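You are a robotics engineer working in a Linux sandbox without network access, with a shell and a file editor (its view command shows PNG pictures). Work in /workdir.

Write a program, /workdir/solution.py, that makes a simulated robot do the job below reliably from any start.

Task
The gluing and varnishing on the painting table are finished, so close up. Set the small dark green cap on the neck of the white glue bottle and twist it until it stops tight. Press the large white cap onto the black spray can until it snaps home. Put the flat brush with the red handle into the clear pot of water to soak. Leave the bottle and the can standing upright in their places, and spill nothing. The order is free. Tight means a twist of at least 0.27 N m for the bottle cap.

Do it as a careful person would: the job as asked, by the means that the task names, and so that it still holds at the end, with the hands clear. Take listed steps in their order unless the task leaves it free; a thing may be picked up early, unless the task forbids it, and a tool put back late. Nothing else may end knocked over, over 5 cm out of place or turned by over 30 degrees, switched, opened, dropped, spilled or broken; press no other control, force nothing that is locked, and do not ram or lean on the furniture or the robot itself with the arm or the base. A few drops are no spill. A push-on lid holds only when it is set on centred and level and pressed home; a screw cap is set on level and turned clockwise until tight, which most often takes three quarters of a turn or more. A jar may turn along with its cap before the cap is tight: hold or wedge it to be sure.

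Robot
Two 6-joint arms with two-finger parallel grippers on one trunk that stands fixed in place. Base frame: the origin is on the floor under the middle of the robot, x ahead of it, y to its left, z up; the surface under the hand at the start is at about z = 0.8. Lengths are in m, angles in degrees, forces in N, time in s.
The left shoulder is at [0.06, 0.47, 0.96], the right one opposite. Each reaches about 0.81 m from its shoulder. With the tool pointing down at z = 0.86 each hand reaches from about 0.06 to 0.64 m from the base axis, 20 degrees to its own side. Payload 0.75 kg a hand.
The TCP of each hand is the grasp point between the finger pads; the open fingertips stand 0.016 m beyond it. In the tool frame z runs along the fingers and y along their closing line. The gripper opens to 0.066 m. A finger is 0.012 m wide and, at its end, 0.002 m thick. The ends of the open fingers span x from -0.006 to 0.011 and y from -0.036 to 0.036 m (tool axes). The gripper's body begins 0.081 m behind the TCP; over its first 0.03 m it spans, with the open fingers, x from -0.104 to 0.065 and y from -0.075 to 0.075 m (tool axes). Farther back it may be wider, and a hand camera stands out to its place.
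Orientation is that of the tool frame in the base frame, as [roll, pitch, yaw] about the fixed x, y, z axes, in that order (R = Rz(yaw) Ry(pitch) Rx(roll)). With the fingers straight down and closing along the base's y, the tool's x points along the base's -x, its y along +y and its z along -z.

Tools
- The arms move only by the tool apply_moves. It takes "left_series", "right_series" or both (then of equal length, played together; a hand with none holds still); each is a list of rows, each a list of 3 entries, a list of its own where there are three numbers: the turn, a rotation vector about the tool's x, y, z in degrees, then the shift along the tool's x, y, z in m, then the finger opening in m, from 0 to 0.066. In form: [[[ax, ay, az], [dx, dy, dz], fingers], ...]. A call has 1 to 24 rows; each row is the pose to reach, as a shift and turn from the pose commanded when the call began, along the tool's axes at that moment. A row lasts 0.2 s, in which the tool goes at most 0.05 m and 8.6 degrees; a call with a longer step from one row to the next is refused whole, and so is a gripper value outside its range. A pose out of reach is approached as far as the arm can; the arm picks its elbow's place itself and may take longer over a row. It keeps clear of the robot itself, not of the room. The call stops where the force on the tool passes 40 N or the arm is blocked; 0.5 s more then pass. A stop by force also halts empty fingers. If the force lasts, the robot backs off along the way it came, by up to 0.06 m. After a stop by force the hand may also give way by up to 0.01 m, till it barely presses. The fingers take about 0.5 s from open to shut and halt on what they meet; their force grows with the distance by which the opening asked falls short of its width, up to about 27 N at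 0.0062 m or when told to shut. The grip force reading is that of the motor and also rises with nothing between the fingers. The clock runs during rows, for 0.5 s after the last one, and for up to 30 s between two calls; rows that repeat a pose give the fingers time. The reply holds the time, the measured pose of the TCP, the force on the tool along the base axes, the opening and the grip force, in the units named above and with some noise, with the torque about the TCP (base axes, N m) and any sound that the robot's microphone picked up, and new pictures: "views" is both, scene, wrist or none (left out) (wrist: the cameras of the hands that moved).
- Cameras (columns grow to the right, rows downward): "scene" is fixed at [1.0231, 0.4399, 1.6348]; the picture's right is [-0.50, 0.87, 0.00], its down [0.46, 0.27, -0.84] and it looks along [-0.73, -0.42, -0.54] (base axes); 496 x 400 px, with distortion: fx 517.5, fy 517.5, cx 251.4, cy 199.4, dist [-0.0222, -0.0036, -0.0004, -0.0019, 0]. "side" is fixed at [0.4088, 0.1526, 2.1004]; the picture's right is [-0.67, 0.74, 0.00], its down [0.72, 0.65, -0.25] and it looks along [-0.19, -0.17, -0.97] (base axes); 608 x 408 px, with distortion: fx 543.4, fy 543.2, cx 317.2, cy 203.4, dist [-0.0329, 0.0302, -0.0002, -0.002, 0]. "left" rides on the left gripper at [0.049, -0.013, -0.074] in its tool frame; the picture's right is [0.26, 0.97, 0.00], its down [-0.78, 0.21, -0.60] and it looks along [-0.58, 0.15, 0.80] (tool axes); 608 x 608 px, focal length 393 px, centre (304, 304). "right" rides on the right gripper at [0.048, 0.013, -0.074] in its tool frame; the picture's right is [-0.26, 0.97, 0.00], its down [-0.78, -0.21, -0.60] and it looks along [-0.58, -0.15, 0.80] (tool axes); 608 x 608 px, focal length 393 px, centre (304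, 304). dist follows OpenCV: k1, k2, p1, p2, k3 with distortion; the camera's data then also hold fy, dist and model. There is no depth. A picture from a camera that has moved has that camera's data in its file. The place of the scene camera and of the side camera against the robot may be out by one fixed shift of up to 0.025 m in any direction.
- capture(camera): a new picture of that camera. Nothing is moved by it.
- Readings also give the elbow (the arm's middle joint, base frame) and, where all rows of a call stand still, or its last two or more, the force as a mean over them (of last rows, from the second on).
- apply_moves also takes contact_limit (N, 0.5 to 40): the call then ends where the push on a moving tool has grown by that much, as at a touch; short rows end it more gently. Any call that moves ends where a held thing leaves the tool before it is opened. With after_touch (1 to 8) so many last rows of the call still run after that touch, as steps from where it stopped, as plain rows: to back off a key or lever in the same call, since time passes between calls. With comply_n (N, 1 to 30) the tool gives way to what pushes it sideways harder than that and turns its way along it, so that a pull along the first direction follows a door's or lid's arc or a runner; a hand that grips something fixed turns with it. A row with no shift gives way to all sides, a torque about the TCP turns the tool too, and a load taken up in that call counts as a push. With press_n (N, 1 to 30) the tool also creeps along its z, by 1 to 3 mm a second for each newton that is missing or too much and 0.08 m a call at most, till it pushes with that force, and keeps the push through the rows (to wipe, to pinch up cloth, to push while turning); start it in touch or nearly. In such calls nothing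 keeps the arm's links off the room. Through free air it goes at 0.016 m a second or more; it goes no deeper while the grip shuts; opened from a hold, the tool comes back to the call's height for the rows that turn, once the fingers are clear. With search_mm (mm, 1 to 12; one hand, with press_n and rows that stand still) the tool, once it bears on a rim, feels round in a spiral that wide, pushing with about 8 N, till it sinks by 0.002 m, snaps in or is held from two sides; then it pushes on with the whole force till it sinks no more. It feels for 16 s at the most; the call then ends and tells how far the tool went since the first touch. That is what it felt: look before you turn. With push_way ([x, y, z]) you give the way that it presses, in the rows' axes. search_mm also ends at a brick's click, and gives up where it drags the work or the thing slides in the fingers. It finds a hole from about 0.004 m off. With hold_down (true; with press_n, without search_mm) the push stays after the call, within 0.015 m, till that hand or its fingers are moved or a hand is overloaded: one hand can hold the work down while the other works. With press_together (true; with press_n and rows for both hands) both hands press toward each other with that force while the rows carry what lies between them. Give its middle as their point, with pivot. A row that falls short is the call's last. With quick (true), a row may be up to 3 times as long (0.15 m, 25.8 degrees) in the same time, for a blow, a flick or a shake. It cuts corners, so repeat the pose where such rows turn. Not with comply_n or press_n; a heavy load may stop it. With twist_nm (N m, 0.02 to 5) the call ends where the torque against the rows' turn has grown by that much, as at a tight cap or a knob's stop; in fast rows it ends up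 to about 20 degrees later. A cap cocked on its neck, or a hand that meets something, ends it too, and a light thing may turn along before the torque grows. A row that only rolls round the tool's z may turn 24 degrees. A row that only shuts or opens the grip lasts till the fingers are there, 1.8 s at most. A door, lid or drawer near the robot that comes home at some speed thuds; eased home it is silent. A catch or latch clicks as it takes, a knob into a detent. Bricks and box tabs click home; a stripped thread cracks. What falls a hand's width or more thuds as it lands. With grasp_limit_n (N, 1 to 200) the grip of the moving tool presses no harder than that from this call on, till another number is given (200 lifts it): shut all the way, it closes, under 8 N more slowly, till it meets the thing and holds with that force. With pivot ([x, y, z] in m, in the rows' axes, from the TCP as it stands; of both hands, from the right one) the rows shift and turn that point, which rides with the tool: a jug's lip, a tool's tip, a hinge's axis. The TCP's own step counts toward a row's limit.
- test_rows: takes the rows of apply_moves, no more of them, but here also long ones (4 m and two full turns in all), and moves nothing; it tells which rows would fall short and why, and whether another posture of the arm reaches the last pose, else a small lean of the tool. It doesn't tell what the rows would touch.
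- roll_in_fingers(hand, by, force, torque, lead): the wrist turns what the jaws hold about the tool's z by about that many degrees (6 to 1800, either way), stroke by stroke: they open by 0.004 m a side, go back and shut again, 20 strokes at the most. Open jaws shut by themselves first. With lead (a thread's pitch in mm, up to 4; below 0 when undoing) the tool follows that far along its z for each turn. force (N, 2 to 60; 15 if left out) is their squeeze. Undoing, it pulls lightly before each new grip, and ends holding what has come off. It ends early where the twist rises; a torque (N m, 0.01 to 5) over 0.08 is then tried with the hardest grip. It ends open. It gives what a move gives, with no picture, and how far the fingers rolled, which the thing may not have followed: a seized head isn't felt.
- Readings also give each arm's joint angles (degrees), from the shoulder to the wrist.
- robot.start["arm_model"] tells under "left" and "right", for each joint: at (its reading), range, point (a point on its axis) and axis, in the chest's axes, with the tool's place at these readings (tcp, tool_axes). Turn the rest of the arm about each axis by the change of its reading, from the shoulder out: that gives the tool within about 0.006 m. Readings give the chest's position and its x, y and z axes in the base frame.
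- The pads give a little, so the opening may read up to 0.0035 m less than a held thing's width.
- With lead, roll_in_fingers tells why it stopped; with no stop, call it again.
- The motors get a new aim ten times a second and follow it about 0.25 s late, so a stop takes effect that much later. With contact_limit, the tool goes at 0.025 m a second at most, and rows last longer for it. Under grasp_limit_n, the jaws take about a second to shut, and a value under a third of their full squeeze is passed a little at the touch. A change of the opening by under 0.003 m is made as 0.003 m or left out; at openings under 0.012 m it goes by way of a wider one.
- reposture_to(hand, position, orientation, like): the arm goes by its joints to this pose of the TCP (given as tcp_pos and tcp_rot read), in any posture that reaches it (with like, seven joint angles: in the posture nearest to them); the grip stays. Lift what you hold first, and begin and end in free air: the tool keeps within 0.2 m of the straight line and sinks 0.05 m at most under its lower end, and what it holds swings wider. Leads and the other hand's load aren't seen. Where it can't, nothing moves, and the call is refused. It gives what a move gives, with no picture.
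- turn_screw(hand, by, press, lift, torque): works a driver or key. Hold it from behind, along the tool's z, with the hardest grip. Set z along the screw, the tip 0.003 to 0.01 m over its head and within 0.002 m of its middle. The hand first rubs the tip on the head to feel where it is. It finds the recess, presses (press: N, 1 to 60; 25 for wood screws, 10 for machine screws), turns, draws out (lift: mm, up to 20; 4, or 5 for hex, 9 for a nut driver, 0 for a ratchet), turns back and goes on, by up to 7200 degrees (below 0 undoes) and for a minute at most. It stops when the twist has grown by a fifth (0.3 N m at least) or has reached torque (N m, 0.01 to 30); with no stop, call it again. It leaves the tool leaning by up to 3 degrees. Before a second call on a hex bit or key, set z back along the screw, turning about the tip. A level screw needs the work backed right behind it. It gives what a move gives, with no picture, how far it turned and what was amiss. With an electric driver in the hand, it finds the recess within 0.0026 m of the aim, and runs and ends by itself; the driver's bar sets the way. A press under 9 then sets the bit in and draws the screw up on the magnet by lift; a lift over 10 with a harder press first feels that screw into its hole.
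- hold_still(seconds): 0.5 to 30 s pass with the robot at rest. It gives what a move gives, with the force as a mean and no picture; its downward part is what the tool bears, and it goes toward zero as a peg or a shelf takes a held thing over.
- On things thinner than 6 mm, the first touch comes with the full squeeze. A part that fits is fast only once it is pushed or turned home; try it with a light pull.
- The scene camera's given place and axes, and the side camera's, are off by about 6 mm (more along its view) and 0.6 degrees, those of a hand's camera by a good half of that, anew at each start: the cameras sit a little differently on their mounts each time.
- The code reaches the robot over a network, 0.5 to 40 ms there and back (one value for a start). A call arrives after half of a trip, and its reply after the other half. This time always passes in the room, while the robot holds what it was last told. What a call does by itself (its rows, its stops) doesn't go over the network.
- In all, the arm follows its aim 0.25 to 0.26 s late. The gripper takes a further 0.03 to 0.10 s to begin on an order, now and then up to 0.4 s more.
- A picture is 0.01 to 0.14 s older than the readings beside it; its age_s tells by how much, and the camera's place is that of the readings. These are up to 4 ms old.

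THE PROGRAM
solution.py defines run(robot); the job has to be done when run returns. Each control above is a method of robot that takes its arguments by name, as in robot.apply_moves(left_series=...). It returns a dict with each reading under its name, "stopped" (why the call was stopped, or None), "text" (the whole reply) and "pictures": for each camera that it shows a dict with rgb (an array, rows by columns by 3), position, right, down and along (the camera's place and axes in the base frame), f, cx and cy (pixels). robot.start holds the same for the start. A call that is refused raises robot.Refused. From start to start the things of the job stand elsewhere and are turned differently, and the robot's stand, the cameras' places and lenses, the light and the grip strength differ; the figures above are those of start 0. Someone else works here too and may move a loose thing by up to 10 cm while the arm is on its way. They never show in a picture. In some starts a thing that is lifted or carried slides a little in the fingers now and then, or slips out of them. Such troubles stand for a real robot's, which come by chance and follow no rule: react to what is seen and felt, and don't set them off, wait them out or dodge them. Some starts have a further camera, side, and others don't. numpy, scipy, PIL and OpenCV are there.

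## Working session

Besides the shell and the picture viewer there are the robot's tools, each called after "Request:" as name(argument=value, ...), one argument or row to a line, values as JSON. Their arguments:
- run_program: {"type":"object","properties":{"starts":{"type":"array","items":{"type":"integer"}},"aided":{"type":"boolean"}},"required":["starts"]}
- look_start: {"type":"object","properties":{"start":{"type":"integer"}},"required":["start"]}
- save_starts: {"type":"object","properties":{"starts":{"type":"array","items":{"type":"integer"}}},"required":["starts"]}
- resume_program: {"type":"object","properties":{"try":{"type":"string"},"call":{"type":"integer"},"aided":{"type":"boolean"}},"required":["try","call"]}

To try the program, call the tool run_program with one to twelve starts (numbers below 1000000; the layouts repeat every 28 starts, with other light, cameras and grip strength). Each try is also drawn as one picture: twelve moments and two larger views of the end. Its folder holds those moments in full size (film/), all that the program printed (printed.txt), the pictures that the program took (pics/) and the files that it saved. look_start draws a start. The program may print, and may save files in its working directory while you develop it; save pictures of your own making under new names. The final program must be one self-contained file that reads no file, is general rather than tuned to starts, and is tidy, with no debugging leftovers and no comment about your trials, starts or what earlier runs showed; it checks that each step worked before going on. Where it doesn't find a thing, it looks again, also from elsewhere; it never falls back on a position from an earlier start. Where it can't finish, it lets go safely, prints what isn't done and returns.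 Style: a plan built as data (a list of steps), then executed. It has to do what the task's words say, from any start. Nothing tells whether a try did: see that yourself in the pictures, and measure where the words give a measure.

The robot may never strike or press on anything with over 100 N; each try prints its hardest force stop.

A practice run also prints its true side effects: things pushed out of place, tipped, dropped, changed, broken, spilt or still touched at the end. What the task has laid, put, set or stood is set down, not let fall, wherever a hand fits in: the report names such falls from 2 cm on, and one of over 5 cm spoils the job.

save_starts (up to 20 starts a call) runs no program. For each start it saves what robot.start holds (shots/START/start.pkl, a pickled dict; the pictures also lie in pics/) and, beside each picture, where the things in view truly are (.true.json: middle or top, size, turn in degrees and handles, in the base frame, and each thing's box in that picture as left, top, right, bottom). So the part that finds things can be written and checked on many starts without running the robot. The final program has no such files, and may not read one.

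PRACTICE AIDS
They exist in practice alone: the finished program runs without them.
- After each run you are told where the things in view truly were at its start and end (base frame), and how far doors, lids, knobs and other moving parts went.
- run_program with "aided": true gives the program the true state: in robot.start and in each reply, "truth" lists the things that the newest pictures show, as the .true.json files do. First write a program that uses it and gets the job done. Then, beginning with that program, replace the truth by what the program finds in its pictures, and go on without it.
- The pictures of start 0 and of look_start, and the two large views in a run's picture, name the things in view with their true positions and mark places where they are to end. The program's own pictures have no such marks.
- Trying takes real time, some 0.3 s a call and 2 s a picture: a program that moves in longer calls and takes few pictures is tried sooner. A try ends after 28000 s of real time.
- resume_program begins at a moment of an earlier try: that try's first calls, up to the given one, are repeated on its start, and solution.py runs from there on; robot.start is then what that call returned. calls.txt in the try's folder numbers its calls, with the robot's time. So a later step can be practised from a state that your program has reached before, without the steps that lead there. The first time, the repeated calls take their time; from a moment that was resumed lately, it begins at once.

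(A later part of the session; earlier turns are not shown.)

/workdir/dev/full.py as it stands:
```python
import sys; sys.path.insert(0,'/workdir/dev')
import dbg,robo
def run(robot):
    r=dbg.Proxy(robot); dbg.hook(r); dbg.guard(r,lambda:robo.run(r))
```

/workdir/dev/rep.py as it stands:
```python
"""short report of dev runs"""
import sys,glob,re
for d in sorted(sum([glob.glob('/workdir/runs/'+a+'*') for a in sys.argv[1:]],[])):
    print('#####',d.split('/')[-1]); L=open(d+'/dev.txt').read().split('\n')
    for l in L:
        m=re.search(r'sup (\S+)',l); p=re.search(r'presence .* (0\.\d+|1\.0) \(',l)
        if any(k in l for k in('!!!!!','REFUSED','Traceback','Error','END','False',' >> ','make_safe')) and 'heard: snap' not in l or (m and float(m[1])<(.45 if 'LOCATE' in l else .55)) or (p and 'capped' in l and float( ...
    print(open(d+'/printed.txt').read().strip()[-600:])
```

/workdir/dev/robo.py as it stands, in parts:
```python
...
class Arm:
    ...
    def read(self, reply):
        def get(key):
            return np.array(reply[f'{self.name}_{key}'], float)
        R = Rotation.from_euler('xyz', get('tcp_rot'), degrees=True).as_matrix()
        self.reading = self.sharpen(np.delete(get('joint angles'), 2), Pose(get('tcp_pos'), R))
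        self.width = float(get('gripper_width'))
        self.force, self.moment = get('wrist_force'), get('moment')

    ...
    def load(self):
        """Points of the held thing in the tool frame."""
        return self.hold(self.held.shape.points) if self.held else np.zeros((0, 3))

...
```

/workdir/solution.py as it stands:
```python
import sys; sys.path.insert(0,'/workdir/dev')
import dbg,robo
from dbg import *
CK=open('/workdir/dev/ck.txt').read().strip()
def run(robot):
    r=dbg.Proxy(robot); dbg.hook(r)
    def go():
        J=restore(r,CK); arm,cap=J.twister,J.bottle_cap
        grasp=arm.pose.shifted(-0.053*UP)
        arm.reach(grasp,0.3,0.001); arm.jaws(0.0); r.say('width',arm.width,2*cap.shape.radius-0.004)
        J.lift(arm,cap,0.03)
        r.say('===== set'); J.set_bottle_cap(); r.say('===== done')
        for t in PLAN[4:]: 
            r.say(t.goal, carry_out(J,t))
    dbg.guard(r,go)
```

```bash
cd /workdir/dev; sed -n 1,50p ../runs/041_start131/dev.txt | cut -c1-200
```

```text
195 reach left [0.3404, 0.0304, 0.9658] calls 6 err [-0.6, -0.0, 0.7] [0.0, -0.3, -0.2] q [57.0, 35.0, 57.0, 0.0, 88.0, 0.0]
196 jaws left 0.0 -> 0.0285 at [0.3405, 0.0299, 0.9654]
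196 width 0.0285 0.026
200 reach left [0.3405, 0.0299, 0.9954] calls 4 err [0.0, 0.3, -0.7] [-0.0, -0.3, -0.2] q [57.0, 35.0, 51.0, 0.0, 93.0, 0.0]
201 hold bottle cap sup 0.84 p [-1.6, -0.1, 13.4] change [-0.3, -0.3, -4.0] [0.0, -21.1, 0.0] w 0.0285 truth ([0.342, 0.029, 0.991], -85.0, 21)
201 ===== set
204 hold bottle cap sup 0.92 p [-2.2, 0.2, 14.0] change [-0.6, 0.3, 0.6] [0.4, -1.0, 0.2] w 0.0285 truth ([0.338, 0.056, 1.009], 16.0, 5)
204 locate bottle 1 True sup 0.95 p [0.3418, 0.0284, 0.8012] moved [-0.2, -0.7, -0.5] err [-1.2, 2.4]
207 reach left [0.3402, 0.0349, 0.9867] calls 3 err [0.6, 0.3, 2.3] [-0.3, 0.1, 0.1] q [49.0, 33.0, 59.0, 22.0, 88.0, 91.0]
208 hold bottle cap sup 0.89 p [-2.2, 0.3, 14.1] change [-0.3, 0.2, 0.3] [0.3, -1.0, 0.1] w 0.0285 truth ([0.338, 0.03, 0.981], 16.0, 5)
208 gone? bottle 0 0.89 ([0.343, 0.026, 0.878], -131.0, 0)
216 reach left [0.3405, 0.0348, 0.976] calls 8 err [0.5, -0.7, -1.2] [0.3, 0.3, -0.1] q [49.0, 33.0, 61.0, 22.0, 86.0, 91.0]
217 press (2,) p [0.3418, 0.0331, 0.9699] F [15.9, -18.0, 7.3] Mz -0.12 q6 90
218 press (3,) p [0.3414, 0.034, 0.9696] F [2.1, -0.4, 2.4] Mz 0.14 q6 89
219 press (4,) p [0.3405, 0.0348, 0.9699] F [5.7, -5.5, 11.0] Mz -0.14 q6 89
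224 reach left [0.3405, 0.0348, 0.9769] calls 5 err [1.0, 0.2, 1.2] [-0.2, -0.1, 0.2] q [49.0, 33.0, 61.0, 22.0, 86.0, 90.0]
227 reach left [0.3451, 0.0299, 0.9749] calls 3 err [0.2, -0.4, -2.6] [-0.2, -0.0, 0.1] q [49.0, 34.0, 58.0, 22.0, 88.0, 91.0]
228 press (2,) p [0.3468, 0.0286, 0.9705] F [13.8, -15.2, 10.4] Mz -0.22 q6 90
229 press (3,) p [0.3468, 0.0291, 0.9704] F [8.5, -10.1, 5.6] Mz 0.02 q6 90
230 press (4,) p [0.3456, 0.0301, 0.9703] F [3.8, -2.6, 9.0] Mz 0.1 q6 90
235 reach left [0.3456, 0.0301, 0.9769] calls 5 err [0.1, 0.3, 3.5] [-0.5, -0.1, -0.1] q [49.0, 34.0, 58.0, 22.0, 87.0, 91.0]
237 reach left [0.3444, 0.0305, 0.9749] calls 2 err [0.3, -0.2, 1.1] [-0.3, -0.1, -0.2] q [49.0, 34.0, 59.0, 22.0, 87.0, 91.0]
238 press (2,) p [0.3435, 0.0313, 0.9614] F [17.0, -20.7, 3.9] Mz -0.12 q6 90
239 press (1, 5) p [0.3435, 0.0313, 0.9613] F [15.5, -19.6, 7.2] Mz -0.14 q6 90
240 jaws left 0.048 -> 0.048 at [0.3434, 0.0313, 0.9597]
243 reach left [0.3435, 0.0313, 1.0113] calls 3 err [2.3, -0.3, -3.1] [0.2, 0.3, 0.2] q [49.0, 34.0, 52.0, 22.0, 94.0, 94.0]
244 presence bottle capped 0.65 ([0.344, 0.023, 0.878], -131.0, 0)
244 presence bottle  0.31 ([0.344, 0.023, 0.878], -131.0, 0)
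244 ===== done
244 ===== park 372.6
245 ===== hold_bottle 378.0
246 jaws right 0.066 -> 0.0658 at [0.2681, -0.3548, 1.1651]
248 reposture right [50.0, -10.0, 104.0, -11.0, 14.0, 37.0] -> [55.0, -0.0, 115.0, -5.0, -13.0, 18.0] err [0.1, -0.2, 0.4, 0.7, -0.9, -1.0] dt 1.3
250 locate bottle 1 True sup 0.61 p [0.343, 0.0279, 0.7983] moved [1.0, 3.3, -2.8] err [-1.0, 4.9]
251 reach right [0.3157, -0.02, 0.8866] calls 1 err [1.5, 0.3, -0.6] [-0.1, -0.0, -0.0] q [60.0, 30.0, 127.0, 0.0, -59.0, 0.0]
252 locate bottle 1 True sup 0.69 p [0.3427, 0.0278, 0.798] moved [-0.3, -0.1, -0.4] err [-1.3, 4.8]
253 reach right [0.3154, -0.0201, 0.8862] calls 1 err [-0.2, -0.1, 0.7] [-0.1, -0.3, -0.0] q [60.0, 30.0, 127.0, -0.0, -59.0, -0.0]
254 reach right [0.3448, 0.0315, 0.8779] calls 1 err [1.1, -0.3, -1.3] [0.1, -0.2, 0.1] q [60.0, 37.0, 113.0, 0.0, -52.0, -0.0]
255 jaws right 0.0 -> 0.0505 at [0.344, 0.0305, 0.8762]
255 ===== screw_bottle_cap 395.8
257 locate bottle 1 True sup 0.88 p [0.3427, 0.0255, 0.7968] moved [-0.0, -2.2, -1.1] err [-1.3, 2.5]
260 reach left [0.3427, 0.0255, 0.9898] calls 3 err [0.9, -0.4, 2.6] [-0.1, -0.0, 0.0] q [58.0, 37.0, 48.0, 0.0, 95.0, 150.0]
261 locate bottle 1 True sup 0.87 p [0.3427, 0.0258, 0.7964] moved [-0.0, 0.3, -0.4] err [-1.3, 2.8]
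264 reach left [0.3427, 0.0258, 0.9894] calls 3 err [-0.1, -0.1, 0.3] [0.5, 0.0, -0.5] q [58.0, 36.0, 49.0, -0.0, 94.0, 151.0]
267 reach left [0.3427, 0.0258, 0.9644] calls 3 err [-0.7, 0.7, -0.4] [-0.1, -0.0, 0.2] q [58.0, 36.0, 54.0, 0.0, 90.0, 150.0]
268 jaws left 0.0 -> 0.028 at [0.3425, 0.0265, 0.9654]
269 press (5, 4) p [0.3433, 0.0263, 0.9647] F [9.5, -16.0, 14.2] Mz 0.08 q6 115
270 press (5, 4) p [0.3434, 0.0263, 0.9643] F [9.8, -15.9, 14.8] Mz 0.06 q6 79
271 press (5, 4) p [0.3435, 0.0257, 0.9638] F [10.2, -18.9, 16.3] Mz 0.05 q6 43
272 press (5, 4) p [0.3435, 0.0254, 0.9632] F [9.7, -16.5, 18.5] Mz 0.07 q6 7
```

```bash
cd /workdir/dev; cp full.py ../solution.py; rm -rf src_old7; cp -r src src_old7
```

```text
(no output)
```

Request:
run_program(
  starts=[131,146,126,147,148,149,151,152,153,154,155,156],
  aided=true,
)

```text
start 131: the program ran to its end; ended at 632 s after 419 calls; force stops 0; side effects: none; picture: runs/042_start131/film.png
truly, at the start (base frame, m): glue bottle middle [0.484, 0.021, 0.878], turned -132.0 degrees; spray can middle [0.387, -0.221, 0.905], turned 23.0 degrees; small brush middle [0.313, -0.068, 0.805], turned -99.0 degrees; brush pot middle [0.472, -0.097, 0.86], turned -148.0 degrees; spray nozzle middle [0.387, -0.221, 1.022], slid to -0.0 (shut 0.0, open 0.003); spray can cap middle [0.41, -0.31, 0.827], turned -90.0 degrees; bottle cap middle [0.39, 0.13, 0.809], turned -90.0 degrees
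truly, at the end (base frame, m): glue bottle middle [0.482, 0.022, 0.878], turned -140.0 degrees; spray can middle [0.387, -0.221, 0.905], turned 24.0 degrees; small brush middle [0.492, -0.088, 0.893], turned -157.0 degrees; brush pot middle [0.472, -0.097, 0.86], turned -148.0 degrees; spray can cap middle [0.387, -0.221, 1.016], turned -99.0 degrees; spray nozzle middle [0.387, -0.221, 1.022], slid to -0.0 (shut 0.0, open 0.003); bottle cap middle [0.482, 0.022, 0.951], turned 75.0 degrees
truly, parts that move: spray nozzle slides from 0 (shut) to 3 (open) mm: -0 at the start, -0 to -0 on the way, -0 at the end
The painting table is closed up.

start 146: the program ran to its end; ended at 828 s after 565 calls; force stops 0; side effects: none; picture: runs/042_start146/film.png
truly, at the start (base frame, m): glue bottle middle [0.407, 0.226, 0.878], turned -3.0 degrees; spray can middle [0.401, -0.171, 0.905], turned 129.0 degrees; small brush middle [0.246, -0.034, 0.805], turned -74.0 degrees; brush pot middle [0.37, -0.042, 0.86], turned 124.0 degrees; spray nozzle middle [0.401, -0.171, 1.022], slid to -0.0 (shut 0.0, open 0.003); bottle cap middle [0.29, 0.18, 0.809], turned -90.0 degrees; spray can cap middle [0.31, -0.26, 0.827], turned -90.0 degrees
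truly, at the end (base frame, m): glue bottle middle [0.411, 0.226, 0.878], turned -3.0 degrees; spray can middle [0.401, -0.171, 0.905], turned 129.0 degrees; small brush middle [0.371, -0.055, 0.887], turned 101.0 degrees; brush pot middle [0.37, -0.042, 0.86], turned 124.0 degrees; spray can cap middle [0.401, -0.171, 1.016], turned -51.0 degrees; spray nozzle middle [0.401, -0.171, 1.022], slid to -0.0 (shut 0.0, open 0.003); bottle cap middle [0.411, 0.226, 0.951], turned 90.0 degrees
truly, parts that move: spray nozzle slides from 0 (shut) to 3 (open) mm: -0 at the start, -0 to -0 on the way, -0 at the end
Trouble while trying to set the green cap on the glue bottle: the bottle cap did not slip over the neck.
The painting table is closed up.

start 126: the program ran to its end; ended at 789 s after 527 calls; force stops 0; side effects: none; picture: runs/042_start126/film.png
truly, at the start (base frame, m): glue bottle middle [0.413, 0.069, 0.878], turned 42.0 degrees; spray can middle [0.315, -0.202, 0.905], turned -2.0 degrees; small brush middle [0.279, -0.055, 0.805], turned 85.0 degrees; brush pot middle [0.388, -0.039, 0.86], turned 105.0 degrees; spray nozzle middle [0.315, -0.202, 1.022], slid to -0.0 (shut 0.0, open 0.003); spray can cap middle [0.31, -0.31, 0.827], turned -90.0 degrees; bottle cap middle [0.29, 0.13, 0.809], turned -90.0 degrees
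truly, at the end (base frame, m): glue bottle middle [0.413, 0.07, 0.878], turned 42.0 degrees; spray can middle [0.325, -0.213, 0.905], turned -4.0 degrees; small brush middle [0.404, -0.023, 0.893], turned -140.0 degrees; brush pot middle [0.388, -0.039, 0.86], turned 105.0 degrees; spray can cap middle [0.325, -0.213, 1.016], turned -84.0 degrees; spray nozzle middle [0.325, -0.213, 1.022], slid to -0.0 (shut 0.0, open 0.003); bottle cap middle [0.413, 0.07, 0.951], turned 81.0 degrees
truly, parts that move: spray nozzle slides from 0 (shut) to 3 (open) mm: -0 at the start, -0 to -0 on the way, -0 at the end
Trouble while trying to set the green cap on the glue bottle: the bottle cap did not slip over the neck.
The painting table is closed up.

start 147: the program ran to its end; ended at 550 s after 370 calls; force stops 0; side effects: none; picture: runs/042_start147/film.png
truly, at the start (base frame, m): glue bottle middle [0.417, 0.104, 0.878], turned 108.0 degrees; spray can middle [0.46, -0.264, 0.905], turned -170.0 degrees; small brush middle [0.369, -0.005, 0.805], turned 10.0 degrees; brush pot middle [0.426, -0.129, 0.86], turned -170.0 degrees; spray nozzle middle [0.46, -0.264, 1.022], slid to -0.0 (shut 0.0, open 0.003); bottle cap middle [0.34, 0.13, 0.809], turned -90.0 degrees; spray can cap middle [0.36, -0.31, 0.827], turned -90.0 degrees
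truly, at the end (base frame, m): glue bottle middle [0.421, 0.101, 0.878], turned 107.0 degrees; spray can middle [0.46, -0.264, 0.905], turned -171.0 degrees; small brush middle [0.437, -0.121, 0.887], turned -145.0 degrees; brush pot middle [0.426, -0.129, 0.86], turned -170.0 degrees; spray can cap middle [0.46, -0.264, 1.016], turned -49.0 degrees; spray nozzle middle [0.46, -0.264, 1.022], slid to -0.0 (shut 0.0, open 0.003); bottle cap middle [0.421, 0.101, 0.951], turned 109.0 degrees
truly, parts that move: spray nozzle slides from 0 (shut) to 3 (open) mm: -0 at the start, -0 to -0 on the way, -0 at the end
The painting table is closed up.

start 148: the program ran to its end; ended at 368 s after 207 calls; force stops 0; side effects: none; picture: runs/042_start148/film.png
truly, at the start (base frame, m): glue bottle middle [0.391, 0.112, 0.878], turned -96.0 degrees; spray can middle [0.463, -0.127, 0.905], turned -136.0 degrees; small brush middle [0.321, -0.095, 0.805], turned -110.0 degrees; brush pot middle [0.446, -0.002, 0.86], turned 99.0 degrees; spray nozzle middle [0.463, -0.127, 1.022], slid to -0.0 (shut 0.0, open 0.003); bottle cap middle [0.34, 0.18, 0.809], turned -90.0 degrees; spray can cap middle [0.36, -0.26, 0.827], turned -90.0 degrees
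truly, at the end (base frame, m): glue bottle middle [0.393, 0.111, 0.878], turned -97.0 degrees; spray can middle [0.463, -0.127, 0.905], turned -136.0 degrees; small brush middle [0.471, 0.008, 0.896], turned -159.0 degrees; brush pot middle [0.446, -0.002, 0.86], turned 99.0 degrees; spray can cap middle [0.463, -0.127, 1.016], turned -85.0 degrees; spray nozzle middle [0.463, -0.127, 1.022], slid to -0.0 (shut 0.0, open 0.003); bottle cap middle [0.393, 0.111, 0.951], turned 137.0 degrees
truly, parts that move: spray nozzle slides from 0 (shut) to 3 (open) mm: -0 at the start, -0 to -0 on the way, -0 at the end
The painting table is closed up.

start 149: the program ran to its end; ended at 512 s after 330 calls; force stops 0; side effects: none; picture: runs/042_start149/film.png
truly, at the start (base frame, m): glue bottle middle [0.509, 0.113, 0.878], turned 15.0 degrees; spray can middle [0.516, -0.231, 0.905], turned 49.0 degrees; small brush middle [0.333, -0.093, 0.805], turned -84.0 degrees; brush pot middle [0.473, -0.041, 0.86], turned -121.0 degrees; spray nozzle middle [0.516, -0.231, 1.022], slid to -0.0 (shut 0.0, open 0.003); spray can cap middle [0.41, -0.26, 0.827], turned -90.0 degrees; bottle cap middle [0.39, 0.18, 0.809], turned -90.0 degrees
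truly, at the end (base frame, m): glue bottle middle [0.51, 0.112, 0.878], turned 14.0 degrees; spray can middle [0.516, -0.231, 0.905], turned 49.0 degrees; small brush middle [0.484, -0.034, 0.887], turned -146.0 degrees; brush pot middle [0.473, -0.041, 0.86], turned -121.0 degrees; spray can cap middle [0.516, -0.231, 1.016], turned -130.0 degrees; spray nozzle middle [0.516, -0.231, 1.022], slid to -0.0 (shut 0.0, open 0.003); bottle cap middle [0.51, 0.112, 0.951], turned 86.0 degrees
truly, parts that move: spray nozzle slides from 0 (shut) to 3 (open) mm: -0 at the start, -0 to -0 on the way, -0 at the end
The painting table is closed up.

start 151: the program ran to its end; ended at 453 s after 281 calls; force stops 0; side effects: none; picture: runs/042_start151/film.png
truly, at the start (base frame, m): glue bottle middle [0.355, 0.193, 0.878], turned 19.0 degrees; spray can middle [0.413, -0.203, 0.905], turned -23.0 degrees; small brush middle [0.278, -0.104, 0.805], turned 73.0 degrees; brush pot middle [0.392, 0.005, 0.86], turned -116.0 degrees; spray nozzle middle [0.413, -0.203, 1.022], slid to -0.0 (shut 0.0, open 0.003); spray can cap middle [0.31, -0.26, 0.827], turned -90.0 degrees; bottle cap middle [0.29, 0.18, 0.809], turned -90.0 degrees
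truly, at the end (base frame, m): glue bottle middle [0.355, 0.195, 0.878], turned 19.0 degrees; spray can middle [0.415, -0.207, 0.905], turned -23.0 degrees; small brush middle [0.403, 0.013, 0.887], turned -141.0 degrees; brush pot middle [0.392, 0.005, 0.86], turned -116.0 degrees; spray can cap middle [0.415, -0.207, 1.016], turned -122.0 degrees; spray nozzle middle [0.415, -0.207, 1.022], slid to -0.0 (shut 0.0, open 0.003); bottle cap middle [0.355, 0.195, 0.951], turned 110.0 degrees
truly, parts that move: spray nozzle slides from 0 (shut) to 3 (open) mm: -0 at the start, -0 to -0 on the way, -0 at the end
The painting table is closed up.

start 152: the program ran to its end; ended at 478 s after 306 calls; force stops 0; side effects: none; picture: runs/042_start152/film.png
truly, at the start (base frame, m): glue bottle middle [0.404, 0.094, 0.878], turned -108.0 degrees; spray can middle [0.329, -0.202, 0.905], turned 162.0 degrees; small brush middle [0.297, -0.026, 0.805], turned 64.0 degrees; brush pot middle [0.446, -0.036, 0.86], turned 3.0 degrees; spray nozzle middle [0.329, -0.202, 1.022], slid to -0.0 (shut 0.0, open 0.003); bottle cap middle [0.34, 0.13, 0.809], turned -90.0 degrees; spray can cap middle [0.36, -0.31, 0.827], turned -90.0 degrees
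truly, at the end (base frame, m): glue bottle middle [0.406, 0.093, 0.878], turned -113.0 degrees; spray can middle [0.329, -0.202, 0.905], turned 162.0 degrees; small brush middle [0.458, -0.03, 0.887], turned -151.0 degrees; brush pot middle [0.446, -0.036, 0.86], turned 3.0 degrees; spray can cap middle [0.329, -0.202, 1.016], turned -88.0 degrees; bottle cap middle [0.406, 0.093, 0.951], turned 70.0 degrees
truly, parts that move: spray nozzle slides from 0 (shut) to 3 (open) mm: -0 at the start, -0 to -0 on the way, -0 at the end
The painting table is closed up.

start 153: the program ran to its end; ended at 912 s after 488 calls; force stops 0; side effects: none; picture: runs/042_start153/film.png
truly, at the start (base frame, m): glue bottle middle [0.473, 0.139, 0.878], turned -62.0 degrees; spray can middle [0.517, -0.267, 0.905], turned -41.0 degrees; small brush middle [0.377, -0.033, 0.805], turned 96.0 degrees; brush pot middle [0.48, -0.024, 0.86], turned -160.0 degrees; spray nozzle middle [0.517, -0.267, 1.022], slid to -0.0 (shut 0.0, open 0.003); bottle cap middle [0.39, 0.13, 0.809], turned -90.0 degrees; spray can cap middle [0.41, -0.31, 0.827], turned -90.0 degrees
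truly, at the end (base frame, m): glue bottle middle [0.473, 0.138, 0.878], turned -59.0 degrees; spray can middle [0.517, -0.267, 0.905], turned -41.0 degrees; small brush middle [0.438, -0.099, 0.812], turned 147.0 degrees; brush pot middle [0.48, -0.024, 0.86], turned -160.0 degrees; spray can cap middle [0.517, -0.267, 1.016], turned -45.0 degrees; spray nozzle middle [0.517, -0.267, 1.022], slid to -0.0 (shut 0.0, open 0.003); bottle cap middle [0.473, 0.138, 0.951], turned -10.0 degrees
truly, parts that move: spray nozzle slides from 0 (shut) to 3 (open) mm: -0 at the start, -0 to -0 on the way, -0 at the end
Trouble while trying to put the brush into the pot: stopped in row 24 (right hand): the held thing left the tool; the commanded pose is now the measured one.
Trouble while trying to put the brush into the pot: did not find the brush.
Trouble while trying to put the brush into the pot: did not find the brush.
Trouble while trying to put the brush into the pot: did not find the brush.
Trouble while trying to put the brush into the pot: did not find the brush.
Trouble while trying to put the brush into the pot: did not find the brush.
Not done: put the brush into the pot.

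start 154: the program ran to its end; ended at 486 s after 314 calls; force stops 0; side effects: none; picture: runs/042_start154/film.png
truly, at the start (base frame, m): glue bottle middle [0.413, 0.069, 0.878], turned 42.0 degrees; spray can middle [0.315, -0.202, 0.905], turned -2.0 degrees; small brush middle [0.279, -0.055, 0.805], turned 85.0 degrees; brush pot middle [0.388, -0.039, 0.86], turned 105.0 degrees; spray nozzle middle [0.315, -0.202, 1.022], slid to -0.0 (shut 0.0, open 0.003); spray can cap middle [0.31, -0.31, 0.827], turned -90.0 degrees; bottle cap middle [0.29, 0.13, 0.809], turned -90.0 degrees
truly, at the end (base frame, m): glue bottle middle [0.413, 0.069, 0.878], turned 40.0 degrees; spray can middle [0.316, -0.202, 0.905], turned -3.0 degrees; small brush middle [0.407, -0.026, 0.893], turned -148.0 degrees; brush pot middle [0.388, -0.039, 0.86], turned 105.0 degrees; spray can cap middle [0.316, -0.202, 1.016], turned -78.0 degrees; spray nozzle middle [0.316, -0.202, 1.022], slid to -0.0 (shut 0.0, open 0.003); bottle cap middle [0.413, 0.069, 0.951], turned 103.0 degrees
truly, parts that move: spray nozzle slides from 0 (shut) to 3 (open) mm: -0 at the start, -0 to -0 on the way, -0 at the end
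The painting table is closed up.

start 155: the program ran to its end; ended at 444 s after 284 calls; force stops 0; side effects: none; picture: runs/042_start155/film.png
truly, at the start (base frame, m): glue bottle middle [0.414, 0.191, 0.878], turned -122.0 degrees; spray can middle [0.394, -0.207, 0.905], turned 86.0 degrees; small brush middle [0.243, -0.078, 0.805], turned -87.0 degrees; brush pot middle [0.362, -0.04, 0.86], turned 64.0 degrees; spray nozzle middle [0.394, -0.207, 1.022], slid to -0.0 (shut 0.0, open 0.003); bottle cap middle [0.29, 0.18, 0.809], turned -90.0 degrees; spray can cap middle [0.31, -0.26, 0.827], turned -90.0 degrees
truly, at the end (base frame, m): glue bottle middle [0.415, 0.192, 0.878], turned -123.0 degrees; spray can middle [0.394, -0.207, 0.905], turned 86.0 degrees; small brush middle [0.377, -0.064, 0.897], turned 121.0 degrees; brush pot middle [0.362, -0.04, 0.86], turned 64.0 degrees; spray can cap middle [0.394, -0.207, 1.016], turned -35.0 degrees; spray nozzle middle [0.394, -0.207, 1.022], slid to -0.0 (shut 0.0, open 0.003); bottle cap middle [0.415, 0.192, 0.951], turned 114.0 degrees
truly, parts that move: spray nozzle slides from 0 (shut) to 3 (open) mm: -0 at the start, -0 to -0 on the way, -0 at the end
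The painting table is closed up.

start 156: the program ran to its end; ended at 385 s after 207 calls; force stops 0; side effects: none; picture: runs/042_start156/film.png
truly, at the start (base frame, m): glue bottle middle [0.408, 0.155, 0.878], turned 143.0 degrees; spray can middle [0.306, -0.098, 0.905], turned 33.0 degrees; small brush middle [0.292, 0.112, 0.805], turned 94.0 degrees; brush pot middle [0.443, -0.001, 0.86], turned -5.0 degrees; spray nozzle middle [0.306, -0.098, 1.022], slid to -0.0 (shut 0.0, open 0.003); spray can cap middle [0.36, -0.21, 0.827], turned -90.0 degrees; bottle cap middle [0.34, 0.23, 0.809], turned -90.0 degrees
truly, at the end (base frame, m): glue bottle middle [0.411, 0.155, 0.878], turned 143.0 degrees; spray can middle [0.307, -0.1, 0.905], turned 32.0 degrees; small brush middle [0.454, -0.008, 0.887], turned 147.0 degrees; brush pot middle [0.443, -0.001, 0.86], turned -5.0 degrees; spray can cap middle [0.307, -0.1, 1.016], turned -99.0 degrees; spray nozzle middle [0.307, -0.1, 1.022], slid to -0.0 (shut 0.0, open 0.003); bottle cap middle [0.411, 0.155, 0.951], turned 146.0 degrees
truly, parts that move: spray nozzle slides from 0 (shut) to 3 (open) mm: -0 at the start, -0 to -0 on the way, -0 at the end
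The painting table is closed up.
```

```bash
cd /workdir/dev; python rep.py 042 | cut -c1-190 | head -90
```

```text
##### 042_start126
333 !!!!! Trouble('the bottle cap did not slip over the neck')
333 ===== make_safe 495.0
527 END 789.1 grip 33.8 33.6
Trouble while trying to set the green cap on the glue bottle: the bottle cap did not slip over the neck.
The painting table is closed up.
##### 042_start131
419 END 631.6 grip 27.8 27.6
The painting table is closed up.
##### 042_start146
300 !!!!! Trouble('the bottle cap did not slip over the neck')
300 ===== make_safe 452.1
565 END 827.8 grip 26.1 25.5
Trouble while trying to set the green cap on the glue bottle: the bottle cap did not slip over the neck.
The painting table is closed up.
##### 042_start147
370 END 549.7 grip 33.7 33.9
The painting table is closed up.
##### 042_start148
195    >> apply_moves ["left hand out of reach, approached as far as the arm can: row 1 (row 1: the arm can't take that pose from this posture; short by 0.0 m and 3.0 degrees)"]
207 END 368.1 grip 33.0 32.6
The painting table is closed up.
##### 042_start149
330 END 512.0 grip 33.8 33.7
The painting table is closed up.
##### 042_start151
 33 LOCATE can 16 True sup 0.44 p [0.4104, -0.2132, 0.8015] moved None err [-2.6, -10.2]
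281 END 452.5 grip 24.8 24.8
The painting table is closed up.
##### 042_start152
306 END 478.2 grip 33.7 33.5
The painting table is closed up.
##### 042_start153
 94    >> apply_moves ['heard: thud', 'stopped in row 24 (right hand): the held thing left the tool; the commanded pose is now the measured one']
 94 !!!!! Trouble('stopped in row 24 (right hand): the held thing left the tool; the commanded pose is now the measured one')
 94 ===== make_safe 205.2
135 LOCATE brush 14 False sup 0.21 p [0.3784, -0.045, 0.7986] moved [3.3, -7.7, -4.3] err [-59.6, 54.0]
135 ===== make_safe 289.3
171 LOCATE brush 14 False sup 0.14 p [0.3724, -0.0383, 0.8056] moved [-2.6, -0.9, 2.6] err [-65.6, 60.7]
171 ===== make_safe 367.2
203 LOCATE brush 14 False sup 0.21 p [0.3784, -0.0454, 0.7973] moved [3.4, -8.0, -5.6] err [-59.6, 53.6]
203 ===== make_safe 438.5
237 LOCATE brush 14 False sup 0.16 p [0.3818, -0.0382, 0.8011] moved [6.7, -0.9, -1.9] err [-56.2, 60.8]
237 ===== make_safe 515.8
273 LOCATE brush 14 False sup 0.15 p [0.3724, -0.0433, 0.8015] moved [-2.6, -5.9, -1.4] err [-65.6, 55.7]
273 ===== make_safe 595.6
488 END 912.3 grip 31.6 31.6
Trouble while trying to put the brush into the pot: stopped in row 24 (right hand): the held thing left the tool; the commanded pose is now the measured one.
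Trouble while trying to put the brush into the pot: did not find the brush.
Trouble while trying to put the brush into the pot: did not find the brush.
Trouble while trying to put the brush into the pot: did not find the brush.
Trouble while trying to put the brush into the pot: did not find the brush.
Trouble while trying to put the brush into the pot: did not find the brush.
Not done: put the brush into the pot.
##### 042_start154
221 locate bottle 1 True sup 0.54 p [0.3919, 0.1084, 0.8026] moved [-0.8, -2.5, 1.2] err [-4.1, -3.6]
314 END 486.2 grip 23.6 23.7
The painting table is closed up.
##### 042_start155
284 END 444.0 grip 31.7 31.5
The painting table is closed up.
##### 042_start156
207 END 384.8 grip 26.7 26.5
The painting table is closed up.
```

```bash
cd /workdir/runs; for s in 146 126; do echo "### $s"; awk '/===== set_bottle_cap/{f=1} /===== hold_bottle/{f=0} f' 042_start$s/dev.txt | grep -E "=====|press|hold|locate|presence|!!!" | cut -c1-170 | awk 'NR<=22 || /=====|!!!|presence/' ; done
```

```text
### 146
147 ===== set_bottle_cap 255.0
149 hold bottle cap sup 0.92 p [1.1, 0.1, 18.9] change [0.3, -0.1, -0.6] [0.2, 0.0, -0.0] w 0.0286 truth ([0.412, 0.17, 1.018], -81.0, 0)
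149 locate bottle 1 True sup 0.72 p [0.3864, 0.1621, 0.8033] moved [-0.3, -0.1, -0.6] err [0.4, -2.9]
152 hold bottle cap sup 0.92 p [1.2, 0.0, 18.7] change [0.1, -0.1, -0.3] [0.2, -0.1, -0.0] w 0.0286 truth ([0.388, 0.169, 0.985], -81.0, 0)
154 press (2,) p [0.3912, 0.1649, 0.9745] F [3.0, -2.4, 7.7] Mz -0.03 q6 0
155 press (3,) p [0.3914, 0.1647, 0.9745] F [1.6, -1.4, 7.3] Mz -0.04 q6 -1
156 press (4,) p [0.3914, 0.1647, 0.9744] F [5.5, -5.5, 8.7] Mz -0.05 q6 0
164 press (2,) p [0.3877, 0.1596, 0.9742] F [14.1, -12.2, 7.3] Mz 0.0 q6 1
165 press (3,) p [0.3873, 0.1604, 0.974] F [0.3, 0.6, 2.9] Mz -0.06 q6 1
166 press (4,) p [0.3872, 0.1601, 0.9739] F [7.5, -4.9, 15.3] Mz -0.07 q6 1
174 press (2,) p [0.3855, 0.1623, 0.974] F [8.4, -7.7, 9.0] Mz -0.05 q6 0
175 press (3,) p [0.3859, 0.1616, 0.974] F [9.0, -8.2, 9.4] Mz -0.02 q6 0
176 press (4,) p [0.3858, 0.1616, 0.9738] F [3.4, -2.3, 5.4] Mz -0.02 q6 0
182 press (2,) p [0.3887, 0.1574, 0.9752] F [3.3, -3.7, 7.0] Mz 0.02 q6 0
183 press (3,) p [0.3883, 0.1577, 0.9737] F [9.2, -8.6, 12.8] Mz -0.03 q6 0
184 press (4,) p [0.3883, 0.1592, 0.9737] F [12.6, -12.4, 17.9] Mz -0.1 q6 1
191 press (2,) p [0.387, 0.163, 0.9742] F [15.2, -13.0, 7.4] Mz 0.01 q6 0
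192 press (3,) p [0.3871, 0.1625, 0.9742] F [1.4, -1.7, 3.9] Mz 0.01 q6 0
193 press (4,) p [0.3873, 0.1626, 0.9742] F [-9.9, 9.8, 1.5] Mz 0.06 q6 0
202 press (2,) p [0.3838, 0.1605, 0.9764] F [12.5, -10.8, 5.1] Mz 0.01 q6 1
203 press (3,) p [0.3841, 0.1604, 0.9735] F [11.3, -11.2, 9.2] Mz 0.04 q6 1
204 press (4,) p [0.3843, 0.1602, 0.9734] F [1.9, -1.9, 9.9] Mz -0.01 q6 1
300 !!!!! Trouble('the bottle cap did not slip over the neck')
300 ===== make_safe 452.1
351 ===== park 542.9
351 ===== bring_bottle 542.9
388 ===== take_bottle_cap 590.9
404 ===== set_bottle_cap 607.4
460 presence bottle capped 0.81 ([0.391, 0.19, 0.878], -3.0, 0)
460 presence bottle  0.64 ([0.391, 0.19, 0.878], -3.0, 0)
460 ===== park 682.0
### 126
162 ===== set_bottle_cap 284.0
164 hold bottle cap sup 0.91 p [-0.6, 0.1, 16.0] change [0.1, 0.0, -0.3] [0.1, -0.1, -0.0] w 0.0283 truth ([0.422, 0.133, 1.018], -90.0, 1)
164 locate bottle 1 True sup 0.77 p [0.3897, 0.1239, 0.8022] moved [0.2, -0.1, -0.1] err [-5.3, -1.1]
167 hold bottle cap sup 0.91 p [-0.4, 0.1, 15.6] change [0.3, -0.0, -0.4] [0.1, -0.0, 0.0] w 0.0283 truth ([0.399, 0.129, 0.984], -90.0, 1)
172 press (2,) p [0.3947, 0.1267, 0.9723] F [3.3, -3.0, 4.9] Mz 0.01 q6 0
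173 press (3,) p [0.3942, 0.1271, 0.972] F [0.0, 0.9, 7.2] Mz 0.01 q6 0
174 press (4,) p [0.3944, 0.127, 0.9722] F [5.5, -5.1, 14.6] Mz 0.02 q6 0
180 press (2,) p [0.3883, 0.1234, 0.9711] F [14.8, -16.4, 7.5] Mz 0.0 q6 1
181 press (3,) p [0.3876, 0.1242, 0.9712] F [3.5, -4.8, 5.6] Mz 0.01 q6 1
182 press (4,) p [0.3889, 0.123, 0.971] F [2.6, -2.5, 17.8] Mz 0.02 q6 1
193 press (2,) p [0.3887, 0.1244, 0.9713] F [12.9, -14.1, 4.9] Mz 0.0 q6 0
194 press (3,) p [0.3886, 0.1244, 0.9708] F [12.8, -13.9, 10.2] Mz 0.03 q6 0
195 press (4,) p [0.3882, 0.1244, 0.9708] F [5.8, -5.9, 10.6] Mz -0.03 q6 0
204 press (2,) p [0.3897, 0.1216, 0.972] F [3.5, -2.4, 6.6] Mz -0.02 q6 0
205 press (3,) p [0.3884, 0.1229, 0.9719] F [-3.8, 3.9, 4.1] Mz -0.01 q6 0
206 press (4,) p [0.3888, 0.1226, 0.9717] F [-10.8, 10.4, 0.0] Mz -0.06 q6 1
213 press (2,) p [0.39, 0.1252, 0.9714] F [15.0, -15.3, 6.1] Mz 0.04 q6 0
214 press (3,) p [0.3896, 0.1253, 0.9711] F [11.4, -12.9, 11.0] Mz 0.03 q6 0
215 press (4,) p [0.3888, 0.126, 0.9712] F [-9.9, 10.9, 2.9] Mz -0.02 q6 1
229 press (2,) p [0.3882, 0.1216, 0.9713] F [8.1, -7.3, 12.6] Mz 0.05 q6 1
230 press (3,) p [0.3882, 0.1217, 0.9712] F [3.2, -2.7, 7.8] Mz 0.0 q6 1
231 press (4,) p [0.3859, 0.1235, 0.9714] F [-9.7, 10.3, 1.3] Mz 0.02 q6 1
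333 !!!!! Trouble('the bottle cap did not slip over the neck')
333 ===== make_safe 495.0
383 ===== park 584.2
383 ===== bring_bottle 584.2
383 ===== take_bottle_cap 584.2
398 ===== set_bottle_cap 606.4
423 presence bottle capped 0.89 ([0.399, 0.122, 0.878], 44.0, 0)
423 presence bottle  0.66 ([0.399, 0.122, 0.878], 44.0, 0)
423 ===== park 641.5
```

```bash
cd /workdir/runs; sed -n '/===== take_brush/,/===== make_safe/p' 042_start153/dev.txt | head -30 | cut -c1-200; python - <<'E'
import pickle
L=pickle.load(open('042_start153/log.pkl','rb'))
for l in L[92:140]:
    for t in l.get('truth') or []:
        if t['name']=='small brush' and l['n'] in (93,94,95,100,120,135): print(l['n'],l['call'],t)
E
ls 042_start153/pics | sed -n 1,200p | tr '\n' ' '
```

```text
 68 ===== take_brush 149.4
 69 jaws right 0.048 -> 0.0479 at [0.2694, -0.3501, 1.1634]
 72 locate brush 1 True sup 0.73 p [0.3752, -0.0361, 0.802] moved [0.0, 1.4, 1.8] err [-1.8, -3.1]
 76 reach right [0.3816, -0.1024, 0.8437] calls 4 err [-1.4, -1.3, 0.6] [-0.0, -0.8, 0.8] q [42.0, 28.0, 95.0, 23.0, 46.0, -67.0]
 77 locate brush 1 True sup 0.72 p [0.3751, -0.0374, 0.8029] moved [-0.1, -1.2, 0.9] err [-1.9, -4.4]
 81 reach right [0.3815, -0.1036, 0.8446] calls 4 err [0.3, 0.0, 2.1] [-0.4, -0.2, -0.8] q [42.0, 28.0, 95.0, 23.0, 47.0, -69.0]
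 83 reach right [0.3815, -0.1036, 0.8196] calls 2 err [-0.7, 0.3, -0.3] [-0.0, 0.0, 0.0] q [42.0, 30.0, 97.0, 24.0, 43.0, -69.0]
 84 jaws right 0.0 -> 0.0155 at [0.3806, -0.102, 0.8196]
 86 reach right [0.3806, -0.102, 0.8596] calls 2 err [1.6, 0.6, 0.6] [-0.2, 0.2, 0.1] q [42.0, 26.0, 95.0, 22.0, 49.0, -66.0]
 87 hold brush sup 0.83 p [-52.8, -0.5, 36.8] change [2.4, 0.4, -1.3] [-0.0, 0.4, 0.6] w 0.0155 truth ([0.376, -0.033, 0.844], 95.0, 1)
 87 ===== dip_brush 173.5
 91 hold brush sup 0.75 p [-49.1, -0.3, 40.3] change [3.7, 0.2, 3.5] [0.1, 6.0, 0.1] w 0.0155 truth ([0.351, -0.115, 1.063], -115.0, 74)
 91 locate pot 1 True sup 0.8 p [0.4795, -0.028, 0.8014] moved [0.4, -0.1, 0.4] err [-0.5, -4.0]
 94    >> apply_moves ['heard: thud', 'stopped in row 24 (right hand): the held thing left the tool; the commanded pose is now the measured one']
 94 !!!!! Trouble('stopped in row 24 (right hand): the held thing left the tool; the commanded pose is now the measured one')
 94 brush fit 0.7981 [0.4795, -0.028, 0.8014] ([0.438, -0.099, 0.812], 147.0, 90)
 94 ===== make_safe 205.2
93 apply_moves {'name': 'small brush', 'centre': [0.371, 0.013, 1.119], 'size': [0.192, 0.025, 0.01], 'yaw': 94.0, 'tilt': 22, 'foot_top_z': [1.109, 1.13]}
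94 apply_moves {'name': 'small brush', 'centre': [0.438, -0.099, 0.812], 'size': [0.192, 0.025, 0.01], 'yaw': 147.0, 'tilt': 90, 'foot_top_z': [0.795, 0.829]}
95 apply_moves {'name': 'small brush', 'centre': [0.438, -0.099, 0.812], 'size': [0.192, 0.025, 0.01], 'yaw': 147.0, 'tilt': 90, 'foot_top_z': [0.795, 0.829]}
100 apply_moves {'name': 'small brush', 'centre': [0.438, -0.099, 0.812], 'size': [0.192, 0.025, 0.01], 'yaw': 147.0, 'tilt': 90, 'foot_top_z': [0.795, 0.829]}
120 capture {'name': 'small brush', 'centre': [0.438, -0.099, 0.812], 'size': [0.192, 0.025, 0.01], 'yaw': 147.0, 'tilt': 90, 'foot_top_z': [0.795, 0.829]}
135 apply_moves {'name': 'small brush', 'centre': [0.438, -0.099, 0.812], 'size': [0.192, 0.025, 0.01], 'yaw': 147.0, 'tilt': 90, 'foot_top_z': [0.795, 0.829]}
000_left.json 000_left.png 000_right.json 000_right.png 000_scene.json 000_scene.png 000_side.json 000_side.png 004_left.json 004_left.png 006_left.json 006_left.png 009_left.json 009_left.png 011_left.json 011_left.png 014_left.json 014_left.png 020_left.json 020_left.png 022_left.json 022_left.png 025_right.json 025_right.png 027_right.json 027_right.png 030_right.json 030_right.png 032_right.json 032_right.png 035_right.json 035_right.png 041_right.json 041_right.png 043_right.json 043_right.png 046_right.json 046_right.png 050_right.json 050_right.png 058_right.json 058_right.png 062_right.json 062_right.png 065_right.json 065_right.png 083_right.json 083_right.png 090_right.json 090_right.png 095_right.json 095_right.png 106_right.json 106_right.png 111_right.json 111_right.png 126_left.json 126_left.png 129_left.json 129_left.png 131_left.json 131_left.png 133_left.json 133_left.png 135_left.json 135_left.png 140_left.json 140_left.png 142_left.json 142_left.png 146_right.json 146_right.png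 148_right.json 148_right.png 150_right.json 150_right.png 152_right.json 152_right.png 154_right.json 154_right.png 159_right.json 159_right.png 161_right.json 161_right.png 166_left.json 166_left.png 168_left.json 168_left.png 170_left.json 170_left.png 172_left.json 172_left.png 174_left.json 174_left.png 179_left.json 179_left.png 181_left.json 181_left.png 186_right.json 186_right.png 188_right.json 188_right.png 190_right.json 190_right.png 192_right.json 192_right.png 194_right.json 194_right.png 199_right.json 199_right.png 201_right.json 201_right.png 205_left.json 205_left.png 207_left.json 207_left.png 209_left.json 209_left.png 211_left.json 211_left.png 213_left.json 213_left.png 218_left.json 218_left.png 220_left.json 220_left.png 222_right.json 222_right.png 224_right.json 224_right.png 226_right.json 226_right.png 228_right.json 228_right.png 230_right.json 230_right.png 235_right.json 235_right.png 237_right.json 237_right.png 240_left.json 240_left.png 242_left.json 242_left.png 244_left.json 244_left.png 246_left.json 246_left.png 248_left.json 248_left.png 252_left.json 252_left.png 255_left.json 255_left.png 258_right.json 258_right.png 260_right.json 260_right.png 262_right.json 262_right.png 264_right.json 264_right.png 266_right.json 266_right.png 271_right.json 271_right.png 273_right.json 273_right.png 277_left.json 277_left.png 279_left.json 279_left.png 282_left.json 282_left.png 284_left.json 284_left.png 286_left.json 286_left.png 290_left.json 290_left.png 292_left.json 292_left.png 297_right.json 297_right.png 299_right.json 299_right.png 301_right.json 301_right.png 303_right.json 303_right.png 305_right.json 305_right.png 309_right.json 309_right.png 311_right.json 311_right.png 316_left.json 316_left.png 319_left.json 319_left.png 
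```

View /workdir/runs/042_start153/film.png

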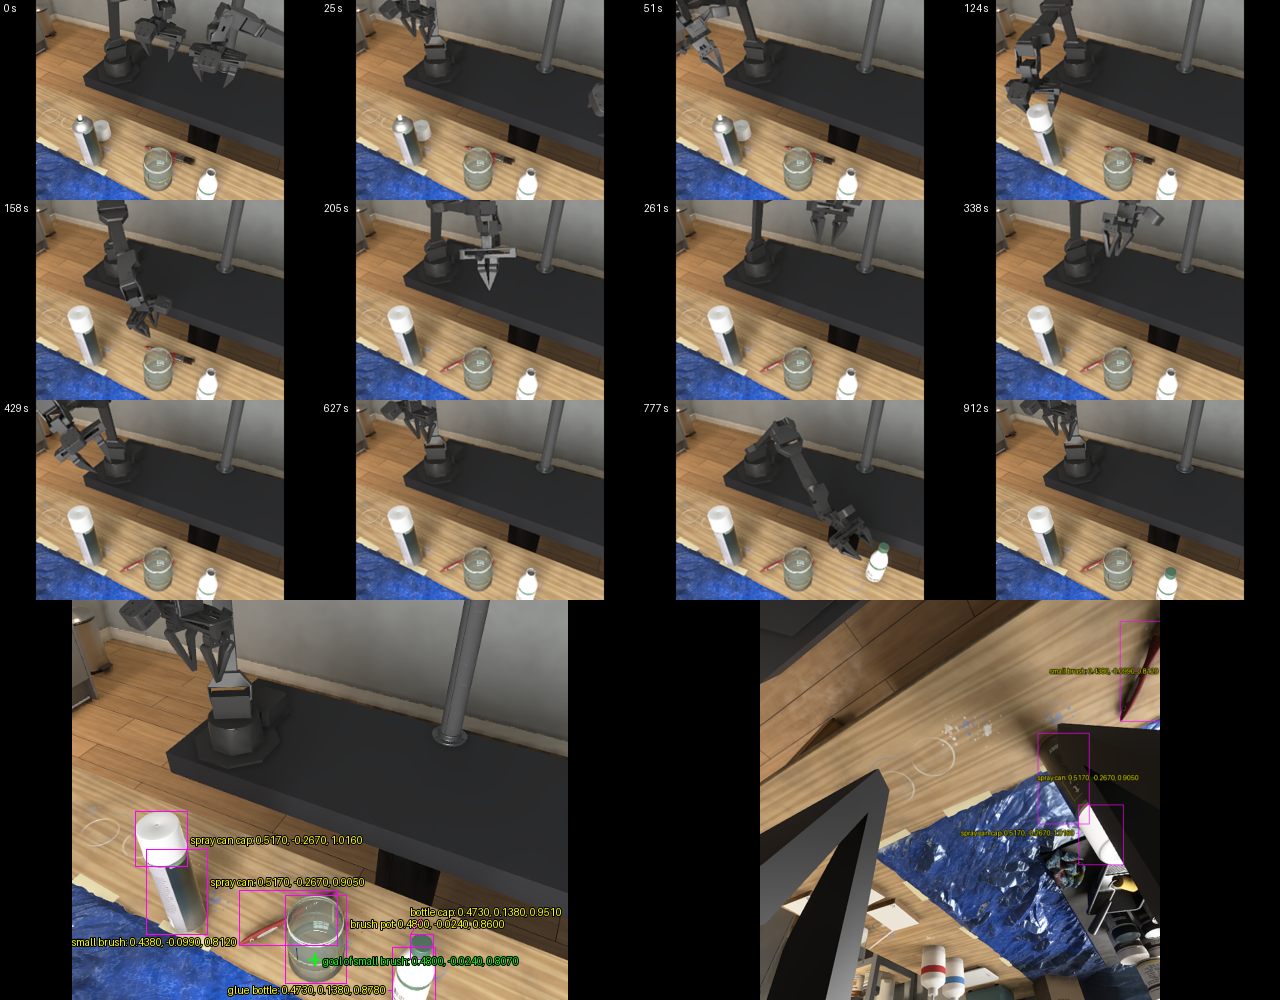

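```bash
cd /workdir/runs; python - <<'E'
import glob,pickle,re,os
n=0
for d in sorted(glob.glob('0[234]*_start*')):
    if not os.path.exists(d+'/dev.txt') or not os.path.exists(d+'/log.pkl'): continue
    T=open(d+'/dev.txt').read()
    if '===== survey' not in T: continue
    n+=1
    if 'left the tool' in T or 'thud' in T:
        L={l['n']:l for l in pickle.load(open(d+'/log.pkl','rb'))}
        step=''
        for l in T.split('\n'):
            if '=====' in l: step=l.split()[2]
            if '>>' in l and ('left the tool' in l or 'thud' in l):
                k=int(l.split()[0]); 
                nm='small brush' if 'brush' in step else 'spray can cap' if 'can' in step else 'bottle cap'
                t=[t for j in range(k+1,k+30) if j in L for t in (L[j].get('truth') or []) if t['name']==nm][:1]
                print(d,k,step,'thud' in l,'left' in l,[(x['centre'],x.get('tilt')) for x in t])
print(n)
E
```

```text
026_start19 245 dip_brush False True [([0.314, -0.038, 0.805], 0)]
026_start19 699 return_bottle False True [([0.393, 0.012, 0.952], 3)]
026_start5 137 make_safe False True [([0.34, 0.18, 0.809], 0)]
029_start19 296 make_safe True False [([0.316, 0.241, 0.809], 180)]
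029_start42 122 bring_bottle False True [([0.29, 0.13, 0.809], 0)]
033_start47 81 make_safe True False [([0.39, 0.13, 0.809], 0)]
033_start66 162 bring_bottle False True [([0.34, 0.23, 0.809], 0)]
033_start66 367 return_bottle False True [([0.323, 0.163, 0.951], 0)]
033_start66 418 return_bottle False True [([0.347, 0.167, 0.951], 0)]
033_start82 122 bring_bottle False True [([0.34, 0.18, 0.809], 0)]
036_start107 114 take_brush False True [([0.277, -0.115, 0.805], 0)]
036_start109 295 dip_brush False True [([0.314, 0.15, 0.805], 0)]
036_start117 169 make_safe False True [([0.34, 0.18, 0.809], 0)]
036_start64 129 dip_brush False True [([0.291, 0.009, 0.805], 0)]
037_start109 350 return_bottle False True [([0.422, 0.156, 0.951], 0)]
037_start109 410 return_bottle False True [([0.422, 0.169, 0.951], 0)]
040_start138 79 dip_brush False True [([0.26, 0.146, 0.805], 0)]
040_start138 141 dip_brush True True [([0.263, 0.034, 0.04], 155)]
040_start138 142 make_safe True False [([0.34, 0.18, 0.809], 0)]
042_start153 94 dip_brush True True [([0.438, -0.099, 0.812], 90)]
95
```

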